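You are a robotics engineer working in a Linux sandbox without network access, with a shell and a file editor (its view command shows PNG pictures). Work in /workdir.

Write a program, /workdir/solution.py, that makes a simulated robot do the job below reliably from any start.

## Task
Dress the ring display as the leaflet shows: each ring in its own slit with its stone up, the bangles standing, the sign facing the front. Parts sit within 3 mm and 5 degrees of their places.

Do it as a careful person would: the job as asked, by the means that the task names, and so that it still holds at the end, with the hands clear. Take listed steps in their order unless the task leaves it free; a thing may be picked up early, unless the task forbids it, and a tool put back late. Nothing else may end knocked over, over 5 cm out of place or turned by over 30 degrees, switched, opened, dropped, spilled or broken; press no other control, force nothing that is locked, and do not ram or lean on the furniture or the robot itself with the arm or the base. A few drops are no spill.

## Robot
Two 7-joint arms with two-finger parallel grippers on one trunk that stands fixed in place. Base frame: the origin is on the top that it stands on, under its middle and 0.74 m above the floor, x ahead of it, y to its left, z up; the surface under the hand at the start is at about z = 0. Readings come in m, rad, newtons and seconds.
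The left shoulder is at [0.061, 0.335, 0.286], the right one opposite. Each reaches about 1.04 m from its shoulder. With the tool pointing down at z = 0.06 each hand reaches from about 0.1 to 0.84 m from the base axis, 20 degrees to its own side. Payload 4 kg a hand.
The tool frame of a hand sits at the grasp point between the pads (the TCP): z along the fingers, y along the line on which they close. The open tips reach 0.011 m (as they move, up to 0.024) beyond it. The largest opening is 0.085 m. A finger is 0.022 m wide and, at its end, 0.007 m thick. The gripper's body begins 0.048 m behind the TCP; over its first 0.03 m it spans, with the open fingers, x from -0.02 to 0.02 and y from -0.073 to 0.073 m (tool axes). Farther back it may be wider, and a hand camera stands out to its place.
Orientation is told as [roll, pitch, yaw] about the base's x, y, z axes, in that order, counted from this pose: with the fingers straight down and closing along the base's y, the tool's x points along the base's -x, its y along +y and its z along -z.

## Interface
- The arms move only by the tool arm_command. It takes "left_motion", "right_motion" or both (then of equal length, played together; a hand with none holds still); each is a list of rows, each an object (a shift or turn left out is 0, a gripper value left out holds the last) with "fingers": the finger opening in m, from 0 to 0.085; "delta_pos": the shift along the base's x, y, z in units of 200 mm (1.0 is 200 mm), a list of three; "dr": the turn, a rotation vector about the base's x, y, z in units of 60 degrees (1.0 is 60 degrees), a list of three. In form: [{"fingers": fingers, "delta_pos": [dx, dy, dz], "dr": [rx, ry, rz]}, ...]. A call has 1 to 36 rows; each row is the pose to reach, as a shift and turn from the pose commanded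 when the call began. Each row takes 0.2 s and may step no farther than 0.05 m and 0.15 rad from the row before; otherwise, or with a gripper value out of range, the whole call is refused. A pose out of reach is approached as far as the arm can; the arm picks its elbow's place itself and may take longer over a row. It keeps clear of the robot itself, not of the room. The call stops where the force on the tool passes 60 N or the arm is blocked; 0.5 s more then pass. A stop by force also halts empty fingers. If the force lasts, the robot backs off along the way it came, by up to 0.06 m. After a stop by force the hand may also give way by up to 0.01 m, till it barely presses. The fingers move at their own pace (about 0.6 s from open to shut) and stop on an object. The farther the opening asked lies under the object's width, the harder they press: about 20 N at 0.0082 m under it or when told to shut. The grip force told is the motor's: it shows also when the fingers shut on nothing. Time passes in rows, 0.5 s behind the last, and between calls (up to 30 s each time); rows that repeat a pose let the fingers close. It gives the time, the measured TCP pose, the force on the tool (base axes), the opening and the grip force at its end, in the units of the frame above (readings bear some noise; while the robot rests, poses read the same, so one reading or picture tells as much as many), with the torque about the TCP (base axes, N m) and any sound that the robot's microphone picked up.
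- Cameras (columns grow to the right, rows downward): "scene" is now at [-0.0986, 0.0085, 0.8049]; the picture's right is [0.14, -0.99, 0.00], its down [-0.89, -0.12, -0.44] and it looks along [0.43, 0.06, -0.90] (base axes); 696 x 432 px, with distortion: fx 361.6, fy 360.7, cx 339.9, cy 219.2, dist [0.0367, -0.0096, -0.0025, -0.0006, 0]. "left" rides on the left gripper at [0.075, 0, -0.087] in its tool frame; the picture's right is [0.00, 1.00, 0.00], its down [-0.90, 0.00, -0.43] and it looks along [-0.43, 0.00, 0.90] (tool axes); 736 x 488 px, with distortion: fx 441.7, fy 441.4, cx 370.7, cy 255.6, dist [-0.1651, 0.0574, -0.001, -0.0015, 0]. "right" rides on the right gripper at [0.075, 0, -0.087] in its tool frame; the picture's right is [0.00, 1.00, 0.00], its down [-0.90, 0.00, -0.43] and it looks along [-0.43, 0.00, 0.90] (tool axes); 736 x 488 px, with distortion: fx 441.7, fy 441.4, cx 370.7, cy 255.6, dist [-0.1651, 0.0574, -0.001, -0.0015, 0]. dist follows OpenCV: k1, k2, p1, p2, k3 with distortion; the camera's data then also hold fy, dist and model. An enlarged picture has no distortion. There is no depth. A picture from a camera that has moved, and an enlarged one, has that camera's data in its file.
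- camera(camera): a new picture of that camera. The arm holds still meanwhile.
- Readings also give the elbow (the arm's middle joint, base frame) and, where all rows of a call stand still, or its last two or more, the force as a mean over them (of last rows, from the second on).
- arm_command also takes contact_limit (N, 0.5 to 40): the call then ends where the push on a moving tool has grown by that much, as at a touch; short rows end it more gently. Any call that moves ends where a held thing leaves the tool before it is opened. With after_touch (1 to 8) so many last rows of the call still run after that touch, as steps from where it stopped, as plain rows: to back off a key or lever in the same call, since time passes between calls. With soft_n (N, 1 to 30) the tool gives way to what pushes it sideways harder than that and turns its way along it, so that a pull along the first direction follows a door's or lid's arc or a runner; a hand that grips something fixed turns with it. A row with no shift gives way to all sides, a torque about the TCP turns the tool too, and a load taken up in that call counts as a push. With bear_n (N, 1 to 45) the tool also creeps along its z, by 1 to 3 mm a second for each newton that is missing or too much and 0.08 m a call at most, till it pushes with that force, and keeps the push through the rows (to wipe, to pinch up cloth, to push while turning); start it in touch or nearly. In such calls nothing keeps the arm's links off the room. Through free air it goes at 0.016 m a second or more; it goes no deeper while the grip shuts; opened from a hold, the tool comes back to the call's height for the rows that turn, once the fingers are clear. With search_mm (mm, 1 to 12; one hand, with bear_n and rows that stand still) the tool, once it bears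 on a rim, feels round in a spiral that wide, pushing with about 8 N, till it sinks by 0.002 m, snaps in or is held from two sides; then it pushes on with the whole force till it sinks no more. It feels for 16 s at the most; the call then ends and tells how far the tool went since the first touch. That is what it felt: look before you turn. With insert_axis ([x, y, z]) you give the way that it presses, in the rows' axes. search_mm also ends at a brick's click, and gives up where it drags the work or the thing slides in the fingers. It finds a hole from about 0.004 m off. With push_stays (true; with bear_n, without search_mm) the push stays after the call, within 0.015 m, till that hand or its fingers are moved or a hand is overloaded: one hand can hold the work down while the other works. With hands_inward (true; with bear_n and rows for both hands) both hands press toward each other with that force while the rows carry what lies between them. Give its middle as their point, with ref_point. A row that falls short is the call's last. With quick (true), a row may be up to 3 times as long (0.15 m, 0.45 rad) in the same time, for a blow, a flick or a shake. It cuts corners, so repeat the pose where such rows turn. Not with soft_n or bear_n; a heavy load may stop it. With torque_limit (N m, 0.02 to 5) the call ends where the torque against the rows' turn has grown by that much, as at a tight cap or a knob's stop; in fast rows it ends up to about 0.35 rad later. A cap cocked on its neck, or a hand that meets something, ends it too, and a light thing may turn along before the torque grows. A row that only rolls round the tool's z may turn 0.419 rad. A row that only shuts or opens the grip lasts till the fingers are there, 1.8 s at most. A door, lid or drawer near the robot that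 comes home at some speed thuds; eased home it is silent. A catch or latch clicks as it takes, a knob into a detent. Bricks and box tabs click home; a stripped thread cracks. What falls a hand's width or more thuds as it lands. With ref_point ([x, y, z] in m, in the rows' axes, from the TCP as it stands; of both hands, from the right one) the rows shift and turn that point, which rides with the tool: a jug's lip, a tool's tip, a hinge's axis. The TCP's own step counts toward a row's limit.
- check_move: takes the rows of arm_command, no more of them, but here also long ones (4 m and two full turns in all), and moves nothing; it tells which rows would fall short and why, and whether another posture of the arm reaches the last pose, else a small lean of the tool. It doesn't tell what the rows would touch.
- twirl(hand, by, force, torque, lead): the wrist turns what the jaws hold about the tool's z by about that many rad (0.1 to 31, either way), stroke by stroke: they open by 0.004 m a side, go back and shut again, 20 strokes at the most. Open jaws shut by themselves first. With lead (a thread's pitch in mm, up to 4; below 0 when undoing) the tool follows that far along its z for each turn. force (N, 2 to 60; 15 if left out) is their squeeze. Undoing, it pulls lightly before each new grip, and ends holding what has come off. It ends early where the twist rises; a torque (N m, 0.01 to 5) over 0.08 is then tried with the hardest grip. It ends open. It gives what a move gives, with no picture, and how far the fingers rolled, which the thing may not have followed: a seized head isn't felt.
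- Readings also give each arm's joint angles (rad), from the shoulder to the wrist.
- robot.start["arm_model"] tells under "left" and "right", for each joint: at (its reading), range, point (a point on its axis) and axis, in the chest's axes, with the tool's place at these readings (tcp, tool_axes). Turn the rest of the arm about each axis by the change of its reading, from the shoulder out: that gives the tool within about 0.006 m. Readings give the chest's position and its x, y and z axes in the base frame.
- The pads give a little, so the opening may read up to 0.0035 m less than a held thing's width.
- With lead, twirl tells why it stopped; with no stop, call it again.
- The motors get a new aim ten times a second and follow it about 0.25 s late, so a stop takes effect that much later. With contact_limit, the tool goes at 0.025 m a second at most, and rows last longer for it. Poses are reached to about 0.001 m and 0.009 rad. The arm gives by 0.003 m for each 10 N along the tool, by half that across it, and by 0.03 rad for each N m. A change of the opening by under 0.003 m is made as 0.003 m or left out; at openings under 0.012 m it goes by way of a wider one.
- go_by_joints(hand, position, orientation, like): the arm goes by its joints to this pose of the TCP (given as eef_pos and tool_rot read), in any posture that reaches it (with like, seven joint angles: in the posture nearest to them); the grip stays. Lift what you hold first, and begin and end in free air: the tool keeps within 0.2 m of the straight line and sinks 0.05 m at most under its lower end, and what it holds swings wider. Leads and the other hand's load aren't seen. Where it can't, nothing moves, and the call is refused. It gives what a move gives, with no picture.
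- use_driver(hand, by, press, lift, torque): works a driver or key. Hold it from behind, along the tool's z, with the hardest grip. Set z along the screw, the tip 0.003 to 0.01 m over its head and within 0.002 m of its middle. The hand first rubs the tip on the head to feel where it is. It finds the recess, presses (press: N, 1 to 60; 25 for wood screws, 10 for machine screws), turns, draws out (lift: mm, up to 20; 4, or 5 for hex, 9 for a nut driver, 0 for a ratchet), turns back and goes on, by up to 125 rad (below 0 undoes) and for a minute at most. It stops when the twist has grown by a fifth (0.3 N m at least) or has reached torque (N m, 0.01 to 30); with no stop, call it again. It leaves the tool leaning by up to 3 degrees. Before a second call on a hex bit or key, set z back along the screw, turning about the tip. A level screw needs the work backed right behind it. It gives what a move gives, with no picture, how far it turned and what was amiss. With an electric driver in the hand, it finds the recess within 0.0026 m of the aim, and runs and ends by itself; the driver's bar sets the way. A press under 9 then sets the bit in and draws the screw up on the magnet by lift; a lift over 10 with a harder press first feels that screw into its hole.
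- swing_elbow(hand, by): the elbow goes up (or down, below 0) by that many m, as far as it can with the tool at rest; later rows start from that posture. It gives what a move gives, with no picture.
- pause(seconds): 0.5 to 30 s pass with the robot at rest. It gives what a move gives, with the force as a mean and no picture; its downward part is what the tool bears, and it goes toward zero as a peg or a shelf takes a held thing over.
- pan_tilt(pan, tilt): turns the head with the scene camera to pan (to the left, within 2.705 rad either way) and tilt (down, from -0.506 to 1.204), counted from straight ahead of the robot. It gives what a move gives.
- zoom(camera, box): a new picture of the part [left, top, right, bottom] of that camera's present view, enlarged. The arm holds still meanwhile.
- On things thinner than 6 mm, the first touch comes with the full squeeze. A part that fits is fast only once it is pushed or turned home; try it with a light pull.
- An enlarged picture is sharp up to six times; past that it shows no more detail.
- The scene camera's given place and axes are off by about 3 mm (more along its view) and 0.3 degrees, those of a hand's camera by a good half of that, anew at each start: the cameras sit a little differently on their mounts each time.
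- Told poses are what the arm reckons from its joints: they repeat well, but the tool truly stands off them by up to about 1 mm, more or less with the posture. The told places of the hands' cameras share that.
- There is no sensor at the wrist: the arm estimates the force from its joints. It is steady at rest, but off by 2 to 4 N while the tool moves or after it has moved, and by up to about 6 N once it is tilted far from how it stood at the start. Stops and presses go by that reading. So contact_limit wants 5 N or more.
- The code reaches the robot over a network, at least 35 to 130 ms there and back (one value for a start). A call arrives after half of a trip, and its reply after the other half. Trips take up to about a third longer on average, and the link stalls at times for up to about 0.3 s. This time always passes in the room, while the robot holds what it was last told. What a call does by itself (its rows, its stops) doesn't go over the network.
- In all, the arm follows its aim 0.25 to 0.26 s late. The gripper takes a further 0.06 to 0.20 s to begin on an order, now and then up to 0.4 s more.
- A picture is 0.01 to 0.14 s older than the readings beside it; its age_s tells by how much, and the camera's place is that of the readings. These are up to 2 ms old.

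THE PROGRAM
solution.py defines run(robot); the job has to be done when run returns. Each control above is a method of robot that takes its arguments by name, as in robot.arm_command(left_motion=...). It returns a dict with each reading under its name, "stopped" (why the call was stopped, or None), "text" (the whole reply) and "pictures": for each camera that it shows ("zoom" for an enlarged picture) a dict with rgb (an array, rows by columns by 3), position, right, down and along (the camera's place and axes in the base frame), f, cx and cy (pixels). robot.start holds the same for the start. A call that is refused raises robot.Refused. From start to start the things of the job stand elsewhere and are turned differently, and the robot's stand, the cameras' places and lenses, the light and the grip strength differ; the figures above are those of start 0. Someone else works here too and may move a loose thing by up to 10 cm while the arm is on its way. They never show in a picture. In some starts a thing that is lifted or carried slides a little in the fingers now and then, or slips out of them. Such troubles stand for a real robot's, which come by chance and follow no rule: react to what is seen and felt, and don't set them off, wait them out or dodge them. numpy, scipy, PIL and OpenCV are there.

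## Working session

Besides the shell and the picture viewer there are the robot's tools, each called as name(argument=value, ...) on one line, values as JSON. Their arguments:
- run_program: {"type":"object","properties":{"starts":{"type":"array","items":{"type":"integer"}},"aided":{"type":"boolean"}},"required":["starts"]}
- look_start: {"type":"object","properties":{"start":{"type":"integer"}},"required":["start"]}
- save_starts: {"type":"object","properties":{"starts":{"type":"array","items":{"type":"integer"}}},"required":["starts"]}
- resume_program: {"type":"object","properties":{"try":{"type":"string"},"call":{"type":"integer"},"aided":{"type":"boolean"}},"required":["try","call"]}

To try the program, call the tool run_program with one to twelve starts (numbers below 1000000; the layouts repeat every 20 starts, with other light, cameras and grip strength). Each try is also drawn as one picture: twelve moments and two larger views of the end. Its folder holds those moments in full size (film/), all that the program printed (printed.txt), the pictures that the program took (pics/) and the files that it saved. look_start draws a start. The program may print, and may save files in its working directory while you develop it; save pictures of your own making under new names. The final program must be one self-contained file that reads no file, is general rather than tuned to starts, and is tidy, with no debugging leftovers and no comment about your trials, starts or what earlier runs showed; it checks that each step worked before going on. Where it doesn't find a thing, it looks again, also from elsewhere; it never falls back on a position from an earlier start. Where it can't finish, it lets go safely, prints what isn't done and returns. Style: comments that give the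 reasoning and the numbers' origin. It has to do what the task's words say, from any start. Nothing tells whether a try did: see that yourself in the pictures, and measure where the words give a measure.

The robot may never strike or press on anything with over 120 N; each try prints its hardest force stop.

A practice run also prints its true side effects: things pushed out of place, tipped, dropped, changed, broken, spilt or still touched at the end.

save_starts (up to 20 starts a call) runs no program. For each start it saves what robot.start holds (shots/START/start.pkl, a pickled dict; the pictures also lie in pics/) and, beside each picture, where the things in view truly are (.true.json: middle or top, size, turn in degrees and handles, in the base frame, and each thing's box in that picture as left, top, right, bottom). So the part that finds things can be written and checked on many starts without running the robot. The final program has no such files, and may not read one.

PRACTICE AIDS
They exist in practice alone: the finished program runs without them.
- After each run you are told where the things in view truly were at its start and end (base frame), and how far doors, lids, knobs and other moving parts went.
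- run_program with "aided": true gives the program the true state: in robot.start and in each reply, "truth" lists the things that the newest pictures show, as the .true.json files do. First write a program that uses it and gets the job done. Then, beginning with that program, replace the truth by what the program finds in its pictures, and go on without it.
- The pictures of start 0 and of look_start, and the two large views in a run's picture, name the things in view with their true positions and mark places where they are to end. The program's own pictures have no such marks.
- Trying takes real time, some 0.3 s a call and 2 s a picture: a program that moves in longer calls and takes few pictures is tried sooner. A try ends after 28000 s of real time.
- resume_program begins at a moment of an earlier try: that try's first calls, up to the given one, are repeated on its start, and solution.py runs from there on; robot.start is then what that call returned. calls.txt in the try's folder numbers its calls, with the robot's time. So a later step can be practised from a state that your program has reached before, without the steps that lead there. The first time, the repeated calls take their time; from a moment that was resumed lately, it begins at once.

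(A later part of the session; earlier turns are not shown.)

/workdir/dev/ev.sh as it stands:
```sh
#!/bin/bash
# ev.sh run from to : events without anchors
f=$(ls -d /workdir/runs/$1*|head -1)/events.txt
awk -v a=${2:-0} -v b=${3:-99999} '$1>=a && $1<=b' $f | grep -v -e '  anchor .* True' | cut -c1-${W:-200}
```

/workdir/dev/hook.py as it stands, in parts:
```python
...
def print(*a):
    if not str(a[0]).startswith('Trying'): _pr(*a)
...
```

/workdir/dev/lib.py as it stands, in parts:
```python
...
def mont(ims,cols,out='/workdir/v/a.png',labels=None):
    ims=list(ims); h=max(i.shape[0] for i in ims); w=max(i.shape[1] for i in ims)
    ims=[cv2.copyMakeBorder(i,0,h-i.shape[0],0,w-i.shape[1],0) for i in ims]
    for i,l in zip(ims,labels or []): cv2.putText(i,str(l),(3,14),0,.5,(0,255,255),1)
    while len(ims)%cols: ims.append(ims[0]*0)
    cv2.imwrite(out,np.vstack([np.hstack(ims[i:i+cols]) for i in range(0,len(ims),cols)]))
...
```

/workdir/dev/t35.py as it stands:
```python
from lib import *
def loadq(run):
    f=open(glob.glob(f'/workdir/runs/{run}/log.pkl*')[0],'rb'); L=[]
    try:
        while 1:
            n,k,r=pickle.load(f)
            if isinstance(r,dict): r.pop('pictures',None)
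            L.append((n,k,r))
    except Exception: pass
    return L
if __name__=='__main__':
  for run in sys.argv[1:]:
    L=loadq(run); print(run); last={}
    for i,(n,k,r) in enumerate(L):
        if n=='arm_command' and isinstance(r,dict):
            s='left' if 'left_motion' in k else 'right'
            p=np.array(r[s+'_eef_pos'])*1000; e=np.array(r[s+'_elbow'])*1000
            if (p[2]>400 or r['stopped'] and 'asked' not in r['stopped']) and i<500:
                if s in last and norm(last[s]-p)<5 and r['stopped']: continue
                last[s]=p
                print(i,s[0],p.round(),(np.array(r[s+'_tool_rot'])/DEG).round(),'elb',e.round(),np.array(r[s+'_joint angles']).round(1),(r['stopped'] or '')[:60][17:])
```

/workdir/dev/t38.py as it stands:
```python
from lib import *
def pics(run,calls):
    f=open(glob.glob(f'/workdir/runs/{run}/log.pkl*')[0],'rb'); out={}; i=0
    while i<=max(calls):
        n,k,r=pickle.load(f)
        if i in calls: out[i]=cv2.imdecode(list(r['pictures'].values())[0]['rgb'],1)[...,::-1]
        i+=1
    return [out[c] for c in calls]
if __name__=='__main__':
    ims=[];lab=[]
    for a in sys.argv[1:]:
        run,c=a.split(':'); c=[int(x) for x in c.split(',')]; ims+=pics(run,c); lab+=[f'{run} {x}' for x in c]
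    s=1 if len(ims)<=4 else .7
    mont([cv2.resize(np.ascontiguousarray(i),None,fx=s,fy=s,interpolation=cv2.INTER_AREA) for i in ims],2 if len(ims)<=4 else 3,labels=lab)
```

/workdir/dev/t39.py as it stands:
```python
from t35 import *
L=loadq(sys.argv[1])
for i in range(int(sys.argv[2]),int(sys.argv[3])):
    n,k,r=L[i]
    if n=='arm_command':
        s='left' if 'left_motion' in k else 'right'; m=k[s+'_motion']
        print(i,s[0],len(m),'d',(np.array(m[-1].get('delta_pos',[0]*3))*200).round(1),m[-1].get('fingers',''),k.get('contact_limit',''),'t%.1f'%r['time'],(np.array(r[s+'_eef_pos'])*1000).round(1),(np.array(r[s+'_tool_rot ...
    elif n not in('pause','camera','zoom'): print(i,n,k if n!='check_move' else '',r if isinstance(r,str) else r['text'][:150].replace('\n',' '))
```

View /workdir/v/a.png

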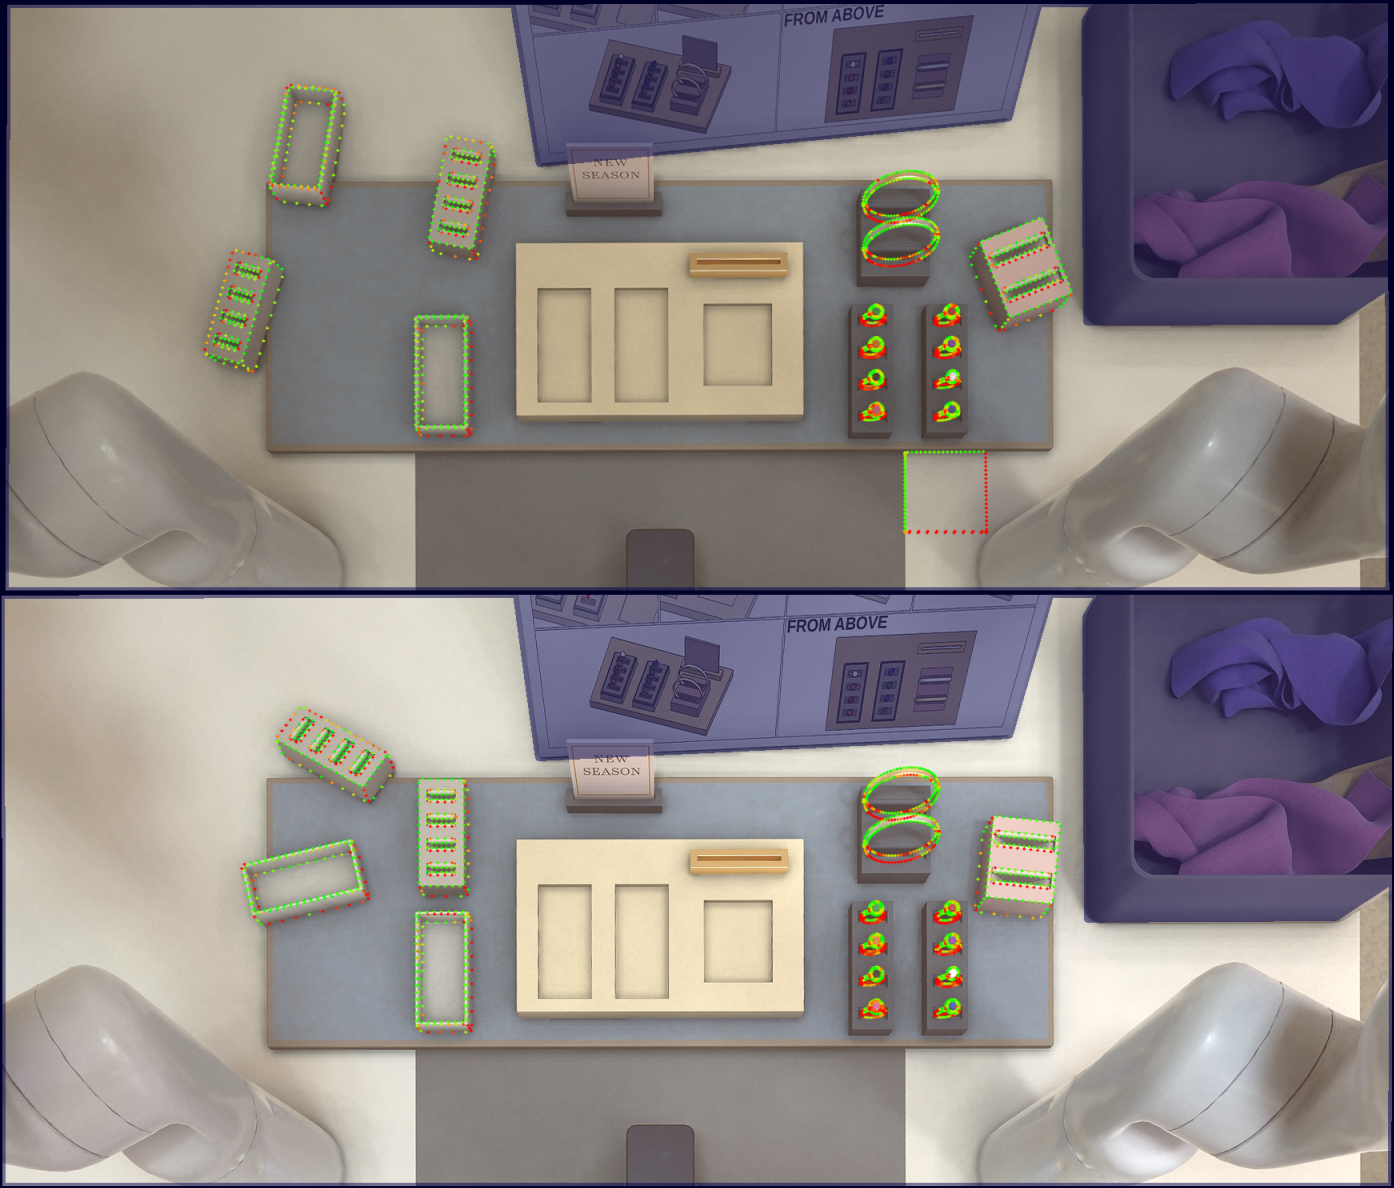

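```bash
cd /workdir/dev; python3 - <<'E'
from lib import *
from t38 import pics
ims=pics('025_start45',[392,396,440])+pics('025_start47',[143])
print([i.shape for i in ims])
mont([np.ascontiguousarray(i) for i in ims],2)
E
```

```text
[(488, 736, 3), (488, 736, 3), (488, 736, 3), (488, 736, 3)]
```

View /workdir/v/a.png

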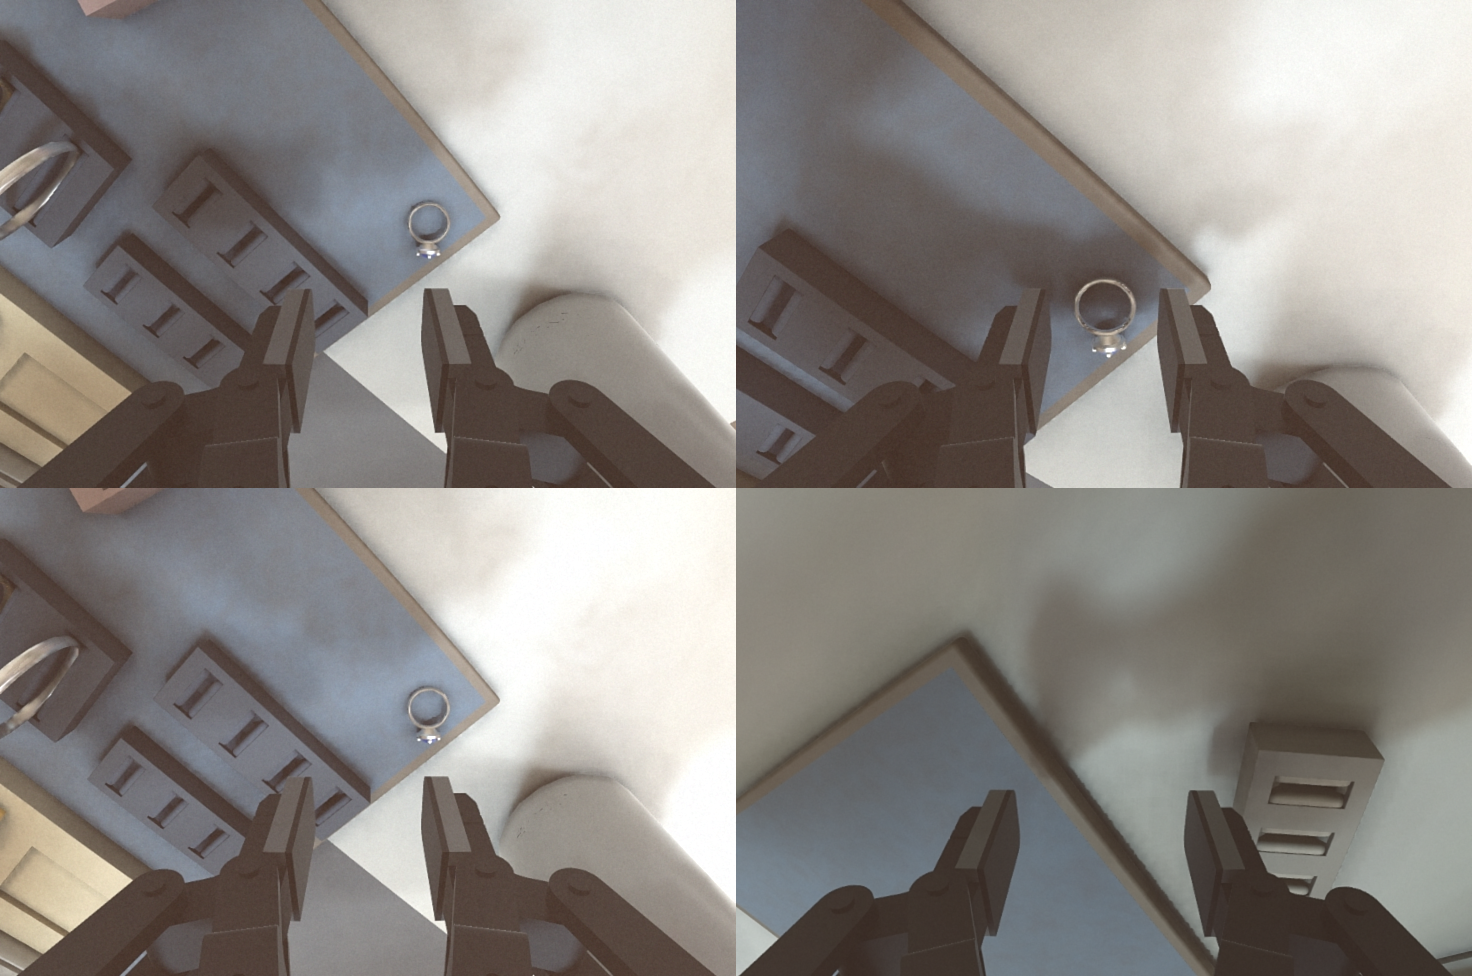

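```bash
cd /workdir; W=215 dev/ev.sh 025_start43 284 425 | grep -v swing; echo ...; W=215 dev/ev.sh 025_start43 640 760| grep -v swing
```

```text
 287  358.1   see pearl ring (213.0 -248.6 26.2|-1.7 0.3 -0.7) q0.56 c1.31 s0.33 / *q0.54 c1.28 s0.28 m0.87  T [ 219 -250   30] tilt 1
 289  361.9   grasp gap 10.0 err (0.3 -0.3 -0.3|0.1 -0.1 -0.0)
 291  364.1 PUT pearl ring (213.4 -248.3 54.7|-1.6 0.3 -0.7) left w10 c0.0 C1 tool (208.9 -247.3 90.1|1.6 -0.4 179.3) -> (285.7 83.9 78.4|-0.1 0.0 -0.2) 
 293  365.6   lose pearl ring q0.25 c1.27 v0.82 / q0.20 c1.36 v0.86
 293  365.6 TROUBLE the pearl ring slipped out of the fingers
 306  373.9 SURVEY (262.1 1.0 24.1|0.0 0.0 -0.1) pearl ring (143.7 -300.9 3.2|34.5 81.3 -104.5)
 306  373.9 NO PLAN pearl ring
 306  373.9 TROUBLE no room for the fingers at the pearl ring
 306  373.9 TAKE pearl ring (143.7 -300.9 3.2|34.5 81.3 -104.5) left w21 c4.3 C40 tool (147.2 -299.5 25.8|0.0 -15.0 -158.7) -> (359.3 15.8 106.7|20.5 -45.0 -117.9) HANDOVER (355.1 -26.9 112.6|-48.1 7.4 -173.4)
 312  392.2   anchor left False q0.65 c0.05 s0.02 bias [-6.2  1.   0.1]
 312  392.2   see pearl ring (143.6 -301.2 2.9|-1.3 82.9 -142.3) q0.56 c1.00 s0.25 / *q0.55 c1.00 s0.25 m0.07  T [ 146 -305    4] tilt 82
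 316  395.1   see pearl ring (143.6 -301.6 2.6|-2.6 81.7 -144.5) q0.58 c2.00 s0.55 / *q0.57 c2.00 s0.54 m0.12  T [ 146 -305    4] tilt 82
 321  401.6 TROUBLE the fingers did not shut on the pearl ring as they should
 321  401.6 TAKE pearl ring (143.6 -301.6 2.6|-2.6 81.7 -144.5) left w21 c4.3 C42 tool (147.3 -300.4 25.8|-0.0 -15.0 -161.9) -> (359.2 16.0 107.3|20.7 -44.2 -118.4) HANDOVER (355.0 -26.3 113.2|-47.8 3.5 -176.8)
 327  409.5   anchor left False q0.73 c0.05 s0.02 bias [-6.2  1.   0.1]
 327  409.5   see pearl ring (144.2 -287.2 2.9|-4.3 82.6 -132.8) q0.11 c1.00 s-0.21 / *q0.51 c1.00 s0.12 m0.24  T [ 148 -292    4] tilt 82
 327  409.5 TROUBLE no room or no reach for the hand at the pearl ring
 327  409.5 TAKE pearl ring (144.2 -287.2 2.9|-4.3 82.6 -132.8) left w27 c7.0 C53 tool (141.1 -289.2 25.5|-0.0 -15.0 156.5) -> (284.0 249.5 34.0|0.3 -14.5 149.9) REFUGE
 332  414.7   see pearl ring (144.6 -287.6 2.6|-4.1 82.9 -132.6) q0.56 c1.00 s0.26 / *q0.54 c1.00 s0.24 m0.86  T [ 148 -292    4] tilt 82
 336  417.8   see pearl ring (144.7 -287.5 2.3|-2.8 82.1 -131.2) q0.55 c2.00 s0.50 / *q0.55 c2.00 s0.49 m0.81  T [ 148 -292    4] tilt 82
 337  421.2   touch F [ 0.5 -0.1  2.9] 
 341  426.2 TROUBLE the fingers did not shut on the pearl ring as they should
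 341  426.2 TAKE pearl ring (144.7 -287.5 2.3|-2.8 82.1 -131.2) left w21 c5.7 C56 tool (148.4 -286.8 25.8|-0.0 -15.0 -168.3) -> (290.3 248.6 34.9|0.1 -14.5 140.0) REFUGE
 346  430.5   anchor left False q0.66 c0.07 s0.02 bias [-5.7  1.   0.1]
 346  430.5   see pearl ring (151.7 -280.9 3.0|-0.2 82.5 -147.5) q0.52 c0.91 s0.14 / *q0.50 c0.86 s0.17 m0.08  T [ 153 -285    4] tilt 82
 346  430.5 TROUBLE no room or no reach for the hand at the pearl ring
 346  430.5 TAKE pearl ring (151.7 -280.9 3.0|-0.2 82.5 -147.5) left w10 c11.7 C66 tool (138.7 -290.5 25.6|0.0 -30.0 -122.3) -> (275.3 261.6 34.0|-0.0 -30.1 160.0) REFUGE
 351  435.5   anchor left False q0.35 c0.03 s0.01 bias [-5.7  1.   0.1]
 351  435.5   see pearl ring (151.4 -280.8 3.2|3.2 81.5 -143.5) q0.57 c1.00 s0.26 / *q0.57 c0.96 s0.24 m0.06  T [ 153 -285    4] tilt 82
 355  438.5   see pearl ring (151.1 -281.2 2.5|6.9 81.4 -139.7) q0.57 c1.81 s0.48 / *q0.56 c1.88 s0.46 m0.07  T [ 153 -285    4] tilt 82
 356  442.5   touch F [-0.2 -0.3  2.7] 
 360  446.6 TROUBLE the fingers did not shut on the pearl ring as they should
 360  446.6 TAKE pearl ring (151.1 -281.2 2.5|6.9 81.4 -139.7) left w10 c10.0 C70 tool (137.4 -290.2 25.6|0.0 -30.0 -146.5) -> (275.4 262.5 34.2|-1.2 -29.1 135.6) REFUGE
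 365  450.3   anchor left False q0.37 c0.02 s0.01 bias [-5.7  1.   0.1]
 365  450.3   see pearl ring (150.2 -273.4 3.0|-4.0 82.2 -144.0) q0.48 c0.96 s0.15 / *q0.47 c0.96 s0.16 m0.03  T [ 153 -277    4] tilt 82
 369  453.1   see pearl ring (150.3 -273.4 3.0|-6.0 82.2 -145.1) q0.44 c1.47 s0.19 / *q0.42 c1.48 s0.18 m0.04  T [ 153 -277    4] tilt 82
 370  457.1   touch F [-0.3 -0.8  1.9] 
 374  461.4 TROUBLE the fingers did not shut on the pearl ring as they should
 374  461.4 TAKE pearl ring (150.3 -273.4 3.0|-6.0 82.2 -145.1) left w21 c5.7 C60 tool (154.1 -273.3 25.8|-0.0 -15.0 -179.1) -> (291.0 251.5 34.3|0.5 -14.3 -175.1) REFUGE
 379  465.8   see pearl ring (151.6 -271.4 2.9|-1.7 82.9 -157.6) q0.43 c0.91 s0.10 / *q0.43 c0.85 s0.11 m0.05  T [ 154 -274    4] tilt 82
 379  465.8 TROUBLE no room or no reach for the hand at the pearl ring
 379  465.8 TAKE pearl ring (151.6 -271.4 2.9|-1.7 82.9 -157.6) left w10 c8.7 C64 tool (130.9 -276.9 26.0|-0.0 -15.0 179.1) -> (266.5 254.4 34.7|0.4 -15.3 154.9) REFUGE
 384  469.5   anchor left False q0.67 c0.07 s0.03 bias [-6.4  0.9 -0.2]
 384  469.5   see pearl ring (151.7 -271.0 3.0|-0.6 82.8 -155.9) q0.48 c0.92 s0.16 / *q0.47 c0.94 s0.16 m0.29  T [ 154 -274    4] tilt 82
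 388  472.6   see pearl ring (151.7 -271.5 3.1|-4.6 82.6 -160.5) q0.44 c1.76 s0.25 / *q0.43 c1.70 s0.22 m0.51  T [ 154 -274    4] tilt 82
 389  476.0   touch F [ 0.5 -0.4  4.5] 
 393  480.1 TROUBLE the fingers did not shut on the pearl ring as they should
 393  480.1 TAKE pearl ring (151.7 -271.5 3.1|-4.6 82.6 -160.5) left w10 c8.7 C70 tool (131.0 -277.0 26.0|-0.0 -15.0 179.1) -> (291.4 254.5 34.4|0.7 -15.0 154.8) REFUGE
 398  483.3   anchor left False q0.68 c0.07 s0.03 bias [-6.4  0.9 -0.2]
 398  483.3   see pearl ring (152.7 -271.4 5.2|-24.8 85.2 -179.5) *q0.49 c0.93 s0.18 / q0.47 c0.86 s0.15 m0.28  T [ 154 -275    4] tilt 82
 402  486.2   see pearl ring (151.6 -271.9 2.6|0.3 82.8 -154.2) q0.47 c1.71 s0.27 / *q0.47 c1.66 s0.28 m0.31  T [ 154 -275    4] tilt 82
 407  493.4 TROUBLE the fingers did not shut on the pearl ring as they should
 407  493.4 TAKE black ring (212.6 -183.6 25.3|0.2 1.7 -0.7) left w12 c0.0 C1 tool (208.6 -183.6 60.1|-0.2 -1.7 179.3) -> (211.4 16.7 77.8|0.1 -0.1 -179.9) 
 412  497.6   see black ring (212.9 -183.9 25.6|-1.6 -0.3 -0.6) q0.46 c0.64 s0.10 / *q0.44 c0.68 s0.09 m0.71  T [ 219 -185   29] tilt 1
 416  500.7   see black ring (212.9 -183.8 25.8|-1.7 0.2 -0.7) q0.45 c1.35 s0.20 / *q0.44 c1.37 s0.19 m0.96  T [ 219 -185   29] tilt 1
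 418  504.5   grasp gap 12.5 err (0.2 -0.3 0.1|0.1 0.1 -0.2)
 420  506.7 PUT black ring (212.1 -183.2 55.0|-1.6 0.3 -0.5) left w12 c0.0 C0 tool (207.5 -182.2 89.5|1.6 -0.2 179.5) -> (211.5 16.7 77.7|0.1 -0.0 -179.9) 
...
 640  757.3   load d (0.2 -0.4 -0.2|-0.2 0.4 0.2) *q0.52 c0.33 s0.07 / q0.54 c0.33 s0.07 off (0.1 -0.3 21.8|-0.4 0.4 0.4)T [320 -68  85] tilt 0
 642  762.5   touch F [1.1 0.7 1.8] off (0.3 0.0 0.2|0.0 -0.0 -0.2)
 642  762.5   release off (0.3 0.0 0.2|0.0 -0.0 -0.2) F [1.1 0.7 1.8]
 646  767.0   see sign (314.3 -67.2 62.7|-0.0 2.7 -0.3) q0.62 c0.42 s0.13 / *q0.58 c0.41 s0.11 m0.55 DONE off (0.2 -0.1 0.1|-0.0 2.7 -0.2) T [321 -68  64] tilt 1
 646  767.0 TAKE pearl ring (151.6 -271.9 2.6|0.3 82.8 -154.2) left w10 c11.7 C77 tool (137.5 -279.8 25.6|0.0 -30.0 -129.4) -> (275.4 261.5 34.5|-0.2 -30.3 160.1) REFUGE
 655  784.0   anchor left False q0.48 c0.03 s0.01 bias [-5.6  0.7 -0.1]
 655  784.0   see pearl ring (152.5 -271.7 3.1|3.2 82.3 -145.0) q0.53 c0.95 s0.21 / *q0.52 c0.89 s0.20 m0.04  T [ 154 -275    4] tilt 82
 659  786.8   see pearl ring (152.2 -271.8 2.6|6.0 82.1 -141.6) q0.55 c1.70 s0.43 / *q0.54 c1.76 s0.42 m0.04  T [ 154 -275    4] tilt 82
 660  790.7   touch F [-0.2  0.   2.5] 
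 664  795.0 TROUBLE the fingers did not shut on the pearl ring as they should
 664  795.0 TAKE pearl ring (152.2 -271.8 2.6|6.0 82.1 -141.6) left w10 c8.7 C73 tool (132.6 -280.2 26.0|0.0 -15.0 -172.6) -> (291.3 254.0 34.7|-0.9 -15.1 155.2) REFUGE
 669  799.3   anchor left False q0.64 c0.06 s0.02 bias [-5.6  0.7 -0.1]
 669  799.3   lose pearl ring q0.64 c0.06 v0.99 / q0.09 c0.60 v0.55
 669  799.3 TROUBLE the pearl ring is not where it was
 682  807.6 SURVEY (262.1 1.0 24.1|0.0 0.0 -0.1) pearl ring (151.3 -246.7 2.8|30.5 83.5 -78.0)
 682  807.6 TAKE pearl ring (151.3 -246.7 2.8|30.5 83.5 -78.0) left w27 c5.5 C57 tool (144.4 -249.4 24.5|-0.0 0.0 176.7) -> (331.5 251.2 33.5|1.0 -3.7 150.0) REFUGE
 688  823.8   see pearl ring (151.7 -246.8 2.9|-2.4 82.6 -112.5) q0.51 c0.94 s0.19 / *q0.51 c0.95 s0.19 m0.36  T [ 156 -252    4] tilt 82
 692  826.6   see pearl ring (151.3 -247.2 2.6|0.5 82.4 -107.8) q0.54 c1.81 s0.43 / *q0.53 c1.84 s0.43 m0.55  T [ 156 -252    4] tilt 82
 695  831.1   grasp gap 27.5 err (0.6 -0.5 -0.2|-0.2 -0.1 0.1)
 697  833.8 PUT pearl ring (151.2 -246.8 50.0|0.9 82.2 -107.5) left w28 c0.0 C35 tool (144.8 -249.4 72.1|0.2 -0.1 176.6) -> (342.1 245.6 33.5|-0.0 -0.2 -75.0) REFUGE
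 705  844.4   anchor left False q0.12 c0.01 s0.00 bias [-6.4  1.   0.1]
 705  844.4   load d (-0.3 -0.9 0.2|3.4 -0.8 0.7) *q0.55 c0.86 s0.20 / q0.55 c0.86 s0.20 T [348 249  25] tilt 82
 707  847.4   touch F [1.  0.1 2.3] 
 707  847.4   release  F [1.  0.1 2.3]
 711  852.1   anchor left False q0.24 c0.02 s0.01 bias [-6.4  1.   0.1]
 711  852.1   see pearl ring (337.1 250.0 11.4|-7.1 82.7 -7.9) q0.71 c1.00 s0.40 / *q0.71 c1.00 s0.40 m0.36  T [348 249  13] tilt 82
 711  852.1 TAKE pearl ring (337.1 250.0 11.4|-7.1 82.7 -7.9) left w21 c0.0 C20 tool (332.1 250.1 33.3|0.0 -0.0 179.2) -> (360.0 18.2 173.1|-0.1 41.4 89.8) HANDOVER (359.9 -26.9 183.0|-0.8 41.4 -91.2)
 717  859.5   anchor left False q0.76 c0.08 s0.03 bias [-6.4  1.   0.1]
 717  859.5   see pearl ring (336.6 250.1 11.6|-1.3 82.6 -2.3) q0.65 c0.98 s0.33 / *q0.63 c0.98 s0.33 m0.94  T [348 249  13] tilt 82
 721  862.4   see pearl ring (336.8 250.3 11.9|3.2 82.3 1.9) q0.64 c1.95 s0.65 / *q0.64 c1.95 s0.65 m0.93  T [348 249  13] tilt 82
 722  865.3   touch F [ 1.2 -1.9  2.6] 
 724  867.1   grasp gap 20.8 err (-0.2 -0.1 -0.1|-0.0 0.1 0.0)
 726  869.4 PUT pearl ring (336.8 250.2 51.0|3.2 82.3 1.9) left w21 c0.0 C15 tool (331.6 250.4 72.6|0.0 0.1 178.7) -> (360.1 18.1 172.8|0.1 41.2 90.1) HANDOVER (360.0 -26.9 183.1|0.4 41.2 -89.4)
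 735  879.9   load d (-0.3 -0.0 0.6|-0.2 -0.8 0.3) *q0.56 c0.92 s0.23 / q0.55 c0.93 s0.22 T [367  -4 164] tilt 41
 742  891.2   see pearl ring (360.8 0.1 159.2|-1.5 41.9 -90.9) *q0.50 c0.89 s0.17 m0.98  T [367  -4 164] tilt 41
 746  893.7   see pearl ring (361.1 -0.0 160.1|-1.1 41.0 -90.6) *q0.48 c1.78 s0.31 m0.98  T [367  -4 164] tilt 41
 748  897.4   grasp gap 10.0 err (0.1 0.1 -0.1|0.1 -0.2 0.3)
 748  897.4   release  F [-0.8  0.9  2.9]
 755  911.4 PUT pearl ring (361.1 -0.0 160.1|-1.1 41.0 -90.6) right w10 c0.0 C1 tool (361.5 -26.8 183.4|-1.1 40.8 -90.6) -> (286.0 83.9 78.2|-0.1 -0.0 -0.2) 
```

```bash
cd /workdir; W=200 dev/ev.sh 025_start44 540 620 | grep -v swing; echo ...; W=200 dev/ev.sh 025_start45 575 612| grep -v -e swing -e "blue ring"; echo ...;  W=200 dev/ev.sh 025_start54 608 660| grep -v -e swing
```

```text
 541  730.6   host d (-0.1 0.0 -0.0|-0.0 0.0 -0.3) q0.50 c0.81 s0.16
 541  730.6   see silver bangle (267.8 -164.5 63.6|0.0 0.2 -0.9) q0.52 c0.71 s0.15 / *q0.54 c0.71 s0.16 m0.89 DONE off (0.1 -0.5 0.2|-0.0 0.2 -0.2) T [ 271 -167   64] tilt 0
 541  730.6 TAKE sign (381.3 -56.9 46.8|0.3 4.8 1.2) right w3 c0.0 C1 tool (385.0 -57.1 90.5|-4.8 0.3 -88.9) -> (317.3 -164.7 106.4|0.0 0.0 -90.3) 
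 546  735.6   see sign (384.8 -56.9 48.9|-0.9 5.2 -0.4) *q0.60 c0.56 s0.16 / q0.27 c0.32 s-0.03 m0.70  T [386 -60  47] tilt 6
 550  738.5   see sign (384.3 -56.3 47.3|0.4 6.5 -0.1) *q0.59 c0.98 s0.27 / q0.28 c0.95 s-0.07 m0.56  T [386 -60  47] tilt 6
 552  743.3   grasp gap 2.7 err (-0.1 0.2 0.4|-0.2 0.1 0.1)
 554  745.7 PUT sign (384.0 -56.5 82.1|0.3 6.4 -0.1) right w3 c0.0 C0 tool (388.9 -56.8 125.2|-6.4 0.4 -90.2) -> (317.3 -164.7 106.0|0.0 0.1 -90.3) 
 562  752.0   load d (0.5 -0.9 -0.4|-0.3 -0.2 0.7) *q0.55 c0.35 s0.08 / q0.54 c0.36 s0.08 off (-0.3 -0.8 21.4|-0.4 -0.1 0.9)T [ 319 -169   85] tilt 0
 564  755.4   touch F [-0.5 -0.5  3.4] off (0.1 0.3 10.4|0.1 0.0 -0.0)
 565  756.6 TROUBLE the sign did not go in
 565  756.6 PUT sign (317.3 -164.3 85.1|0.1 -0.1 -0.4) right w3 c0.0 C0 tool (316.9 -163.8 128.9|-0.1 0.5 -91.1) -> (316.9 -164.1 106.4|-0.2 0.4 -91.1) 
 572  760.9   load d (-0.1 -0.1 -0.1|-0.1 0.1 -0.2) *q0.66 c0.35 s0.12 / q0.65 c0.34 s0.12 off (0.1 -0.3 21.7|0.1 0.1 -0.3)T [ 319 -168   85] tilt 0
 574  764.4   touch F [ 1.4 -0.2  2.6] off (0.8 0.3 9.7|0.1 0.0 -0.3)
 575  765.6 TROUBLE the sign did not go in
 575  765.6 PUT sign (316.9 -164.3 84.5|0.1 0.1 -0.6) right w3 c0.0 C0 tool (316.7 -163.8 128.4|-0.2 0.5 -91.1) -> (317.0 -164.1 106.5|-0.1 0.4 -90.8) 
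 582  769.9   load d (-0.4 -0.1 -0.1|0.0 0.4 -0.3) *q0.61 c0.33 s0.10 / q0.59 c0.35 s0.10 off (-0.5 0.3 21.6|-0.1 0.3 -0.3)T [ 319 -168   85] tilt 0
 584  773.4   touch F [ 0.8 -0.9  2.6] off (0.4 0.0 9.5|-0.1 -0.1 0.2)
 585  774.6 TROUBLE the sign did not go in
 585  774.6 PUT sign (317.7 -164.8 84.6|-0.1 -0.1 -0.1) right w3 c0.0 C0 tool (317.4 -164.0 128.6|0.4 0.3 -90.3) -> (317.1 -164.0 106.6|0.3 0.4 -90.5) 
 592  778.9   load d (0.3 0.1 0.0|0.1 -0.3 0.2) *q0.62 c0.34 s0.11 / q0.57 c0.34 s0.09 off (0.1 0.2 22.4|-0.2 -0.4 0.5)T [ 320 -168   86] tilt 0
 594  783.9   touch F [-0.9  0.2  1.9] off (0.7 -0.6 0.2|-0.1 0.1 -0.0)
 594  783.9   release off (0.7 -0.6 0.2|-0.1 0.1 -0.0) F [-0.9  0.2  1.9]
 598  788.3   see sign (317.0 -165.2 62.7|0.0 -0.1 -0.9) q0.79 c0.41 s0.19 / *q0.76 c0.40 s0.18 m0.77 DONE off (-0.3 -0.5 0.1|0.0 -0.1 -0.5) T [ 320 -169   64] tilt 0
 611  796.7 SURVEY (265.7 -96.4 24.1|0.0 0.0 -0.3) 
 611  796.7 END real 995 cpu 85
...
 579  756.9   see sign (380.4 36.4 48.3|-1.6 3.3 -1.0) *q0.58 c0.55 s0.15 / q0.50 c0.57 s0.01 m0.87  T [386  40  47] tilt 5
 584  760.5   see sign (379.9 37.8 47.5|0.3 4.4 -0.2) *q0.62 c0.95 s0.29 / q0.59 c0.98 s0.16 m0.73  T [386  40  47] tilt 5
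 586  765.1   grasp gap 2.7 err (0.1 -0.0 0.3|-0.2 -0.0 -0.3)
 588  767.4 PUT sign (379.7 37.7 82.1|0.3 4.2 0.1) right w3 c0.0 C0 tool (382.9 37.6 125.6|-4.2 0.3 -89.9) -> (313.8 -70.1 106.2|0.0 -0.0 -90.3) 
 595  772.0   load d (0.8 -0.3 -0.3|-0.2 -0.8 0.2) *q0.53 c0.36 s0.07 / q0.53 c0.36 s0.07 off (-0.1 0.2 21.7|-0.2 -0.8 0.2)T [319 -68  85] tilt 0
 597  775.3   touch F [ 0.5 -0.1  0.8] off (-0.3 0.4 10.6|0.1 0.1 0.2)
 598  776.4 TROUBLE the sign did not go in
 598  776.4 PUT sign (313.5 -69.8 84.5|0.2 -0.0 -0.1) right w3 c0.0 C0 tool (313.4 -69.7 128.4|-0.8 0.4 -90.3) -> (313.6 -70.0 106.5|-0.8 0.2 -90.5) 
 605  780.6   load d (-0.4 0.1 -0.0|0.1 0.4 -0.0) *q0.59 c0.35 s0.10 / q0.58 c0.34 s0.09 off (-0.3 0.1 21.5|-0.2 0.6 0.1)T [319 -68  85] tilt 1
 607  785.3   touch F [-2.   1.  -0.6] off (0.7 -0.2 0.4|-0.2 0.0 0.1)
 607  785.3   release off (0.7 -0.2 0.4|-0.2 0.0 0.1) F [-2.   1.  -0.6]
 611  789.6   see sign (311.9 -70.4 62.8|-0.3 -3.7 -0.1) *q0.55 c0.44 s0.09 / q0.49 c0.42 s0.04 m0.82 DONE off (-1.8 -0.2 0.2|-0.3 -3.7 0.1) T [318 -68  63] tilt 3
...
 609  744.3   grasp gap 2.9 err (0.0 0.1 -0.0|-0.0 0.1 -0.0)
 611  746.5 PUT sign (388.4 39.2 81.3|-0.1 6.1 -0.2) right w3 c0.0 C0 tool (393.1 39.2 124.9|-6.1 0.0 -90.2) -> (321.9 -69.3 106.5|0.0 0.1 -89.9) 
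 618  751.4   load d (-0.1 -0.1 -0.2|-0.1 0.5 0.5) *q0.65 c0.35 s0.12 / q0.64 c0.35 s0.12 off (0.1 -0.1 21.2|-0.3 0.5 0.8)T [320 -68  85] tilt 0
 620  756.4   touch F [ 0.8 -0.2 -0.3] off (0.2 0.1 0.2|-0.1 -0.0 -0.1)
 620  756.4   release off (0.2 0.1 0.2|-0.1 -0.0 -0.1) F [ 0.8 -0.2 -0.3]
 624  760.8 TROUBLE the sign is not where it was
 624  760.8 TAKE sign (322.1 -69.2 62.8|-0.1 -0.0 -0.0) right w3 c0.0 C0 tool (322.1 -69.1 106.7|0.0 -0.1 -90.0) -> (321.9 -69.3 106.4|0.0 0.0 -89.9) 
 629  764.3   see sign (318.2 -67.6 61.4|1.9 -5.2 0.3) *q0.62 c0.38 s0.12 / q0.43 c0.37 s0.04 m0.32 off (-3.7 1.8 -1.2|1.9 -5.2 0.2) T [316 -68  63] tilt 6
 633  767.0   see sign (318.4 -69.0 62.0|0.0 -6.0 -0.3) *q0.70 c0.71 s0.28 / q0.43 c0.74 s0.05 m0.75 off (-3.6 0.3 -0.6|0.0 -6.0 -0.4) T [316 -68  63] tilt 6
 635  771.7   grasp gap 2.9 err (-0.1 0.0 0.3|-0.1 -0.2 -0.1)
 637  775.3 PUT sign (318.9 -69.1 84.1|0.0 -6.1 -0.3) right w3 c0.0 C0 tool (314.2 -69.3 127.4|6.1 -0.1 -90.3) -> (321.9 -69.5 106.1|0.0 -0.2 -89.9) 
 644  779.4   load d (0.3 0.1 0.3|-0.1 -0.1 0.5) *q0.68 c0.35 s0.13 / q0.68 c0.33 s0.13 off (0.3 0.2 22.8|-0.1 0.0 0.6)T [320 -68  86] tilt 0
 646  784.4   touch F [ 1.5  0.1 -0.1] off (0.1 0.6 -0.0|-0.1 0.0 0.0)
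 646  784.4   release off (0.1 0.6 -0.0|-0.1 0.0 0.0) F [ 1.5  0.1 -0.1]
 650  788.8   see sign (321.3 -69.1 62.6|-0.0 0.2 0.0) q0.74 c0.41 s0.18 / *q0.75 c0.40 s0.17 m0.74 DONE off (-0.6 0.2 0.0|-0.0 0.2 -0.1) T [320 -68  64] tilt 0
```

```bash
cd /workdir/dev; python3 t39.py 025_start43 316 322 | cut -c1-260; python3 t39.py 025_start43 336 341 | cut -c1-260;  python3 t39.py 025_start43 355 360 | cut -c1-260; python3 t39.py 025_start43 388 393 | cut -c1-260; python3 t39.py 025_start43 402 407 | cut -c1-260; python3 t38.py 025_start43:316,336,355,388
```

```text
317 l 7 d [ -3.4  -1.6 -12.9]  6 t397.5 [ 153.3 -301.9   25.5] [   0.   -14.9 -161.5] gap 26.7 0.1 [1.1 1.2 6.2] [ 1.2  1.1 -0.2  1.1 -0.1  1.  -1.6] 
318 l 1 d [0.8 0.3 3.3]   t398.3 [ 152.9 -301.5   25.8] [  -0.2  -15.  -161.5] gap 26.7 0.1 [-0.1 -0.9  2.3] [ 1.2  1.1 -0.2  1.1 -0.1  1.  -1.6] 
319 l 1 d [0 0 0] 0.0  t399.3 [ 153.7 -302.3   30. ] [   0.4  -15.2 -162. ] gap 0.0 24.8 [ 1.2 -1.2  4. ] [ 1.2  1.1 -0.2  1.1 -0.1  1.  -1.5] 
320 l 1 d [0 0 0] 0.0267  t400.4 [ 153.2 -301.3   26.3] [   0.1  -15.2 -161.9] gap 26.7 0.1 [1.6 0.2 2.5] [ 1.2  1.1 -0.2  1.1 -0.1  1.  -1.5] 
321 l 3 d [ 6.2  2.  24.1]   t401.6 [ 159.8 -299.5   50.8] [   0.2  -15.2 -161.9] gap 26.7 0.2 [ 0.2 -0.3  0.5] [ 1.2  1.  -0.2  1.1 -0.1  1.  -1.5] 
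337 l 9 d [ -4.    1.7 -16.4]  6 t421.2 [ 147.1 -290.3   24.4] [  0.1 -14.8 156.4] gap 39.3 0.9 [ 0.5 -0.1  2.9] [ 1.2  1.2 -0.3  0.8  0.1  1.3 -1. ] stopped in row 9 (left hand): the force on the tool changed by as much
338 l 1 d [ 0.4 -0.2  1.6]   t422.0 [ 147.  -290.3   26.2] [  0.1 -14.8 156.4] gap 38.7 0.2 [ 0.4 -0.6  1.5] [ 1.2  1.2 -0.3  0.8  0.1  1.3 -1. ] 
339 l 1 d [0 0 0] 0.0  t423.2 [ 148.2 -293.4   32.6] [  0.6 -14.5 156.9] gap 0.0 21.0 [ 1.1 -1.8  7.2] [ 1.2  1.2 -0.3  0.8  0.1  1.3 -1. ] 
340 l 1 d [0 0 0] 0.0387  t425.0 [ 148.4 -293.5   32.8] [  0.6 -14.5 156.9] gap 38.7 0.1 [ 0.4 -0.6 -0.2] [ 1.2  1.2 -0.3  0.8  0.1  1.3 -1. ] 
356 l 14 d [ -7.2 -11.4 -22.4]  6 t442.5 [ 143.9 -292.5   26.1] [   0.   -30.2 -121.3] gap 22.0 0.0 [-0.2 -0.3  2.7] [ 1.1  0.9 -0.3  1.6 -0.6  0.3 -1.7] stopped in row 14 (left hand): the force on the tool changed by as muc
357 l 1 d [0.2 0.3 0.7]   t443.3 [ 143.9 -291.4   26.3] [   0.   -30.2 -121.3] gap 22.0 0.0 [-0.3 -0.6  2.5] [ 1.1  0.9 -0.3  1.6 -0.6  0.3 -1.7] 
358 l 1 d [0 0 0] 0.0  t444.3 [ 143.9 -291.3   26.2] [   0.   -30.2 -121.3] gap 0.0 24.6 [-0.2 -0.6  1.9] [ 1.1  0.9 -0.3  1.6 -0.6  0.3 -1.7] 
359 l 1 d [0 0 0] 0.022  t445.4 [ 144.1 -291.3   26.3] [   0.   -30.2 -121.3] gap 22.0 0.0 [-0.2 -0.4  2. ] [ 1.1  0.9 -0.3  1.6 -0.6  0.3 -1.7] 
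389 l 10 d [ -5.   -0.1 -18.5]  6 t476.0 [ 137.2 -278.5   25.9] [  0.1 -15.1 179.1] gap 22.0 0.4 [ 0.5 -0.4  4.5] [ 1.2  1.1 -0.2  1.1 -0.1  1.1 -1.3] stopped in row 10 (left hand): the force on the tool changed by as muc
390 l 1 d [ 0.2 -0.   0.7]   t476.8 [ 137.4 -278.4   26.9] [  0.1 -15.1 179.1] gap 22.0 0.1 [ 0.6 -0.6  2.9] [ 1.2  1.1 -0.2  1.1 -0.1  1.1 -1.3] 
391 l 1 d [0 0 0] 0.0  t478.0 [ 135.7 -278.7   27.1] [  0.2 -15.3 179. ] gap 0.0 21.4 [-1.8 -0.9  2.6] [ 1.2  1.1 -0.2  1.1 -0.1  1.1 -1.3] 
392 l 1 d [0 0 0] 0.022  t478.9 [ 137.3 -277.4   26.4] [  0.2 -14.8 179. ] gap 22.0 0.1 [ 1.  -0.5  1.4] [ 1.2  1.1 -0.2  1.1 -0.1  1.1 -1.3] 
403 l 10 d [ -6.1  -0.7 -18.5]  6 t489.3 [ 137.4 -279.1   26. ] [   0.1  -15.2 -179.7] gap 22.0 0.4 [ 1.2 -0.6  5. ] [ 1.2  1.1 -0.2  1.1 -0.1  1.1 -1.3] 
404 l 1 d [0.8 0.  3.2]   t490.1 [ 137.2 -278.9   26.6] [   0.1  -15.2 -179.7] gap 22.0 0.1 [ 1.2 -1.6  1.4] [ 1.2  1.1 -0.2  1.1 -0.1  1.1 -1.3] 
405 l 1 d [0 0 0] 0.0  t491.1 [ 136.1 -279.3   27.1] [   0.1  -15.3 -179.7] gap 0.0 20.7 [-0.8 -1.4  1.6] [ 1.2  1.1 -0.2  1.1 -0.1  1.1 -1.3] 
406 l 1 d [0 0 0] 0.022  t492.2 [ 137.6 -279.3   26.7] [   0.1  -14.8 -179.7] gap 22.0 0.0 [ 0.6 -0.1  0.4] [ 1.2  1.1 -0.2  1.1 -0.1  1.1 -1.3] 
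```

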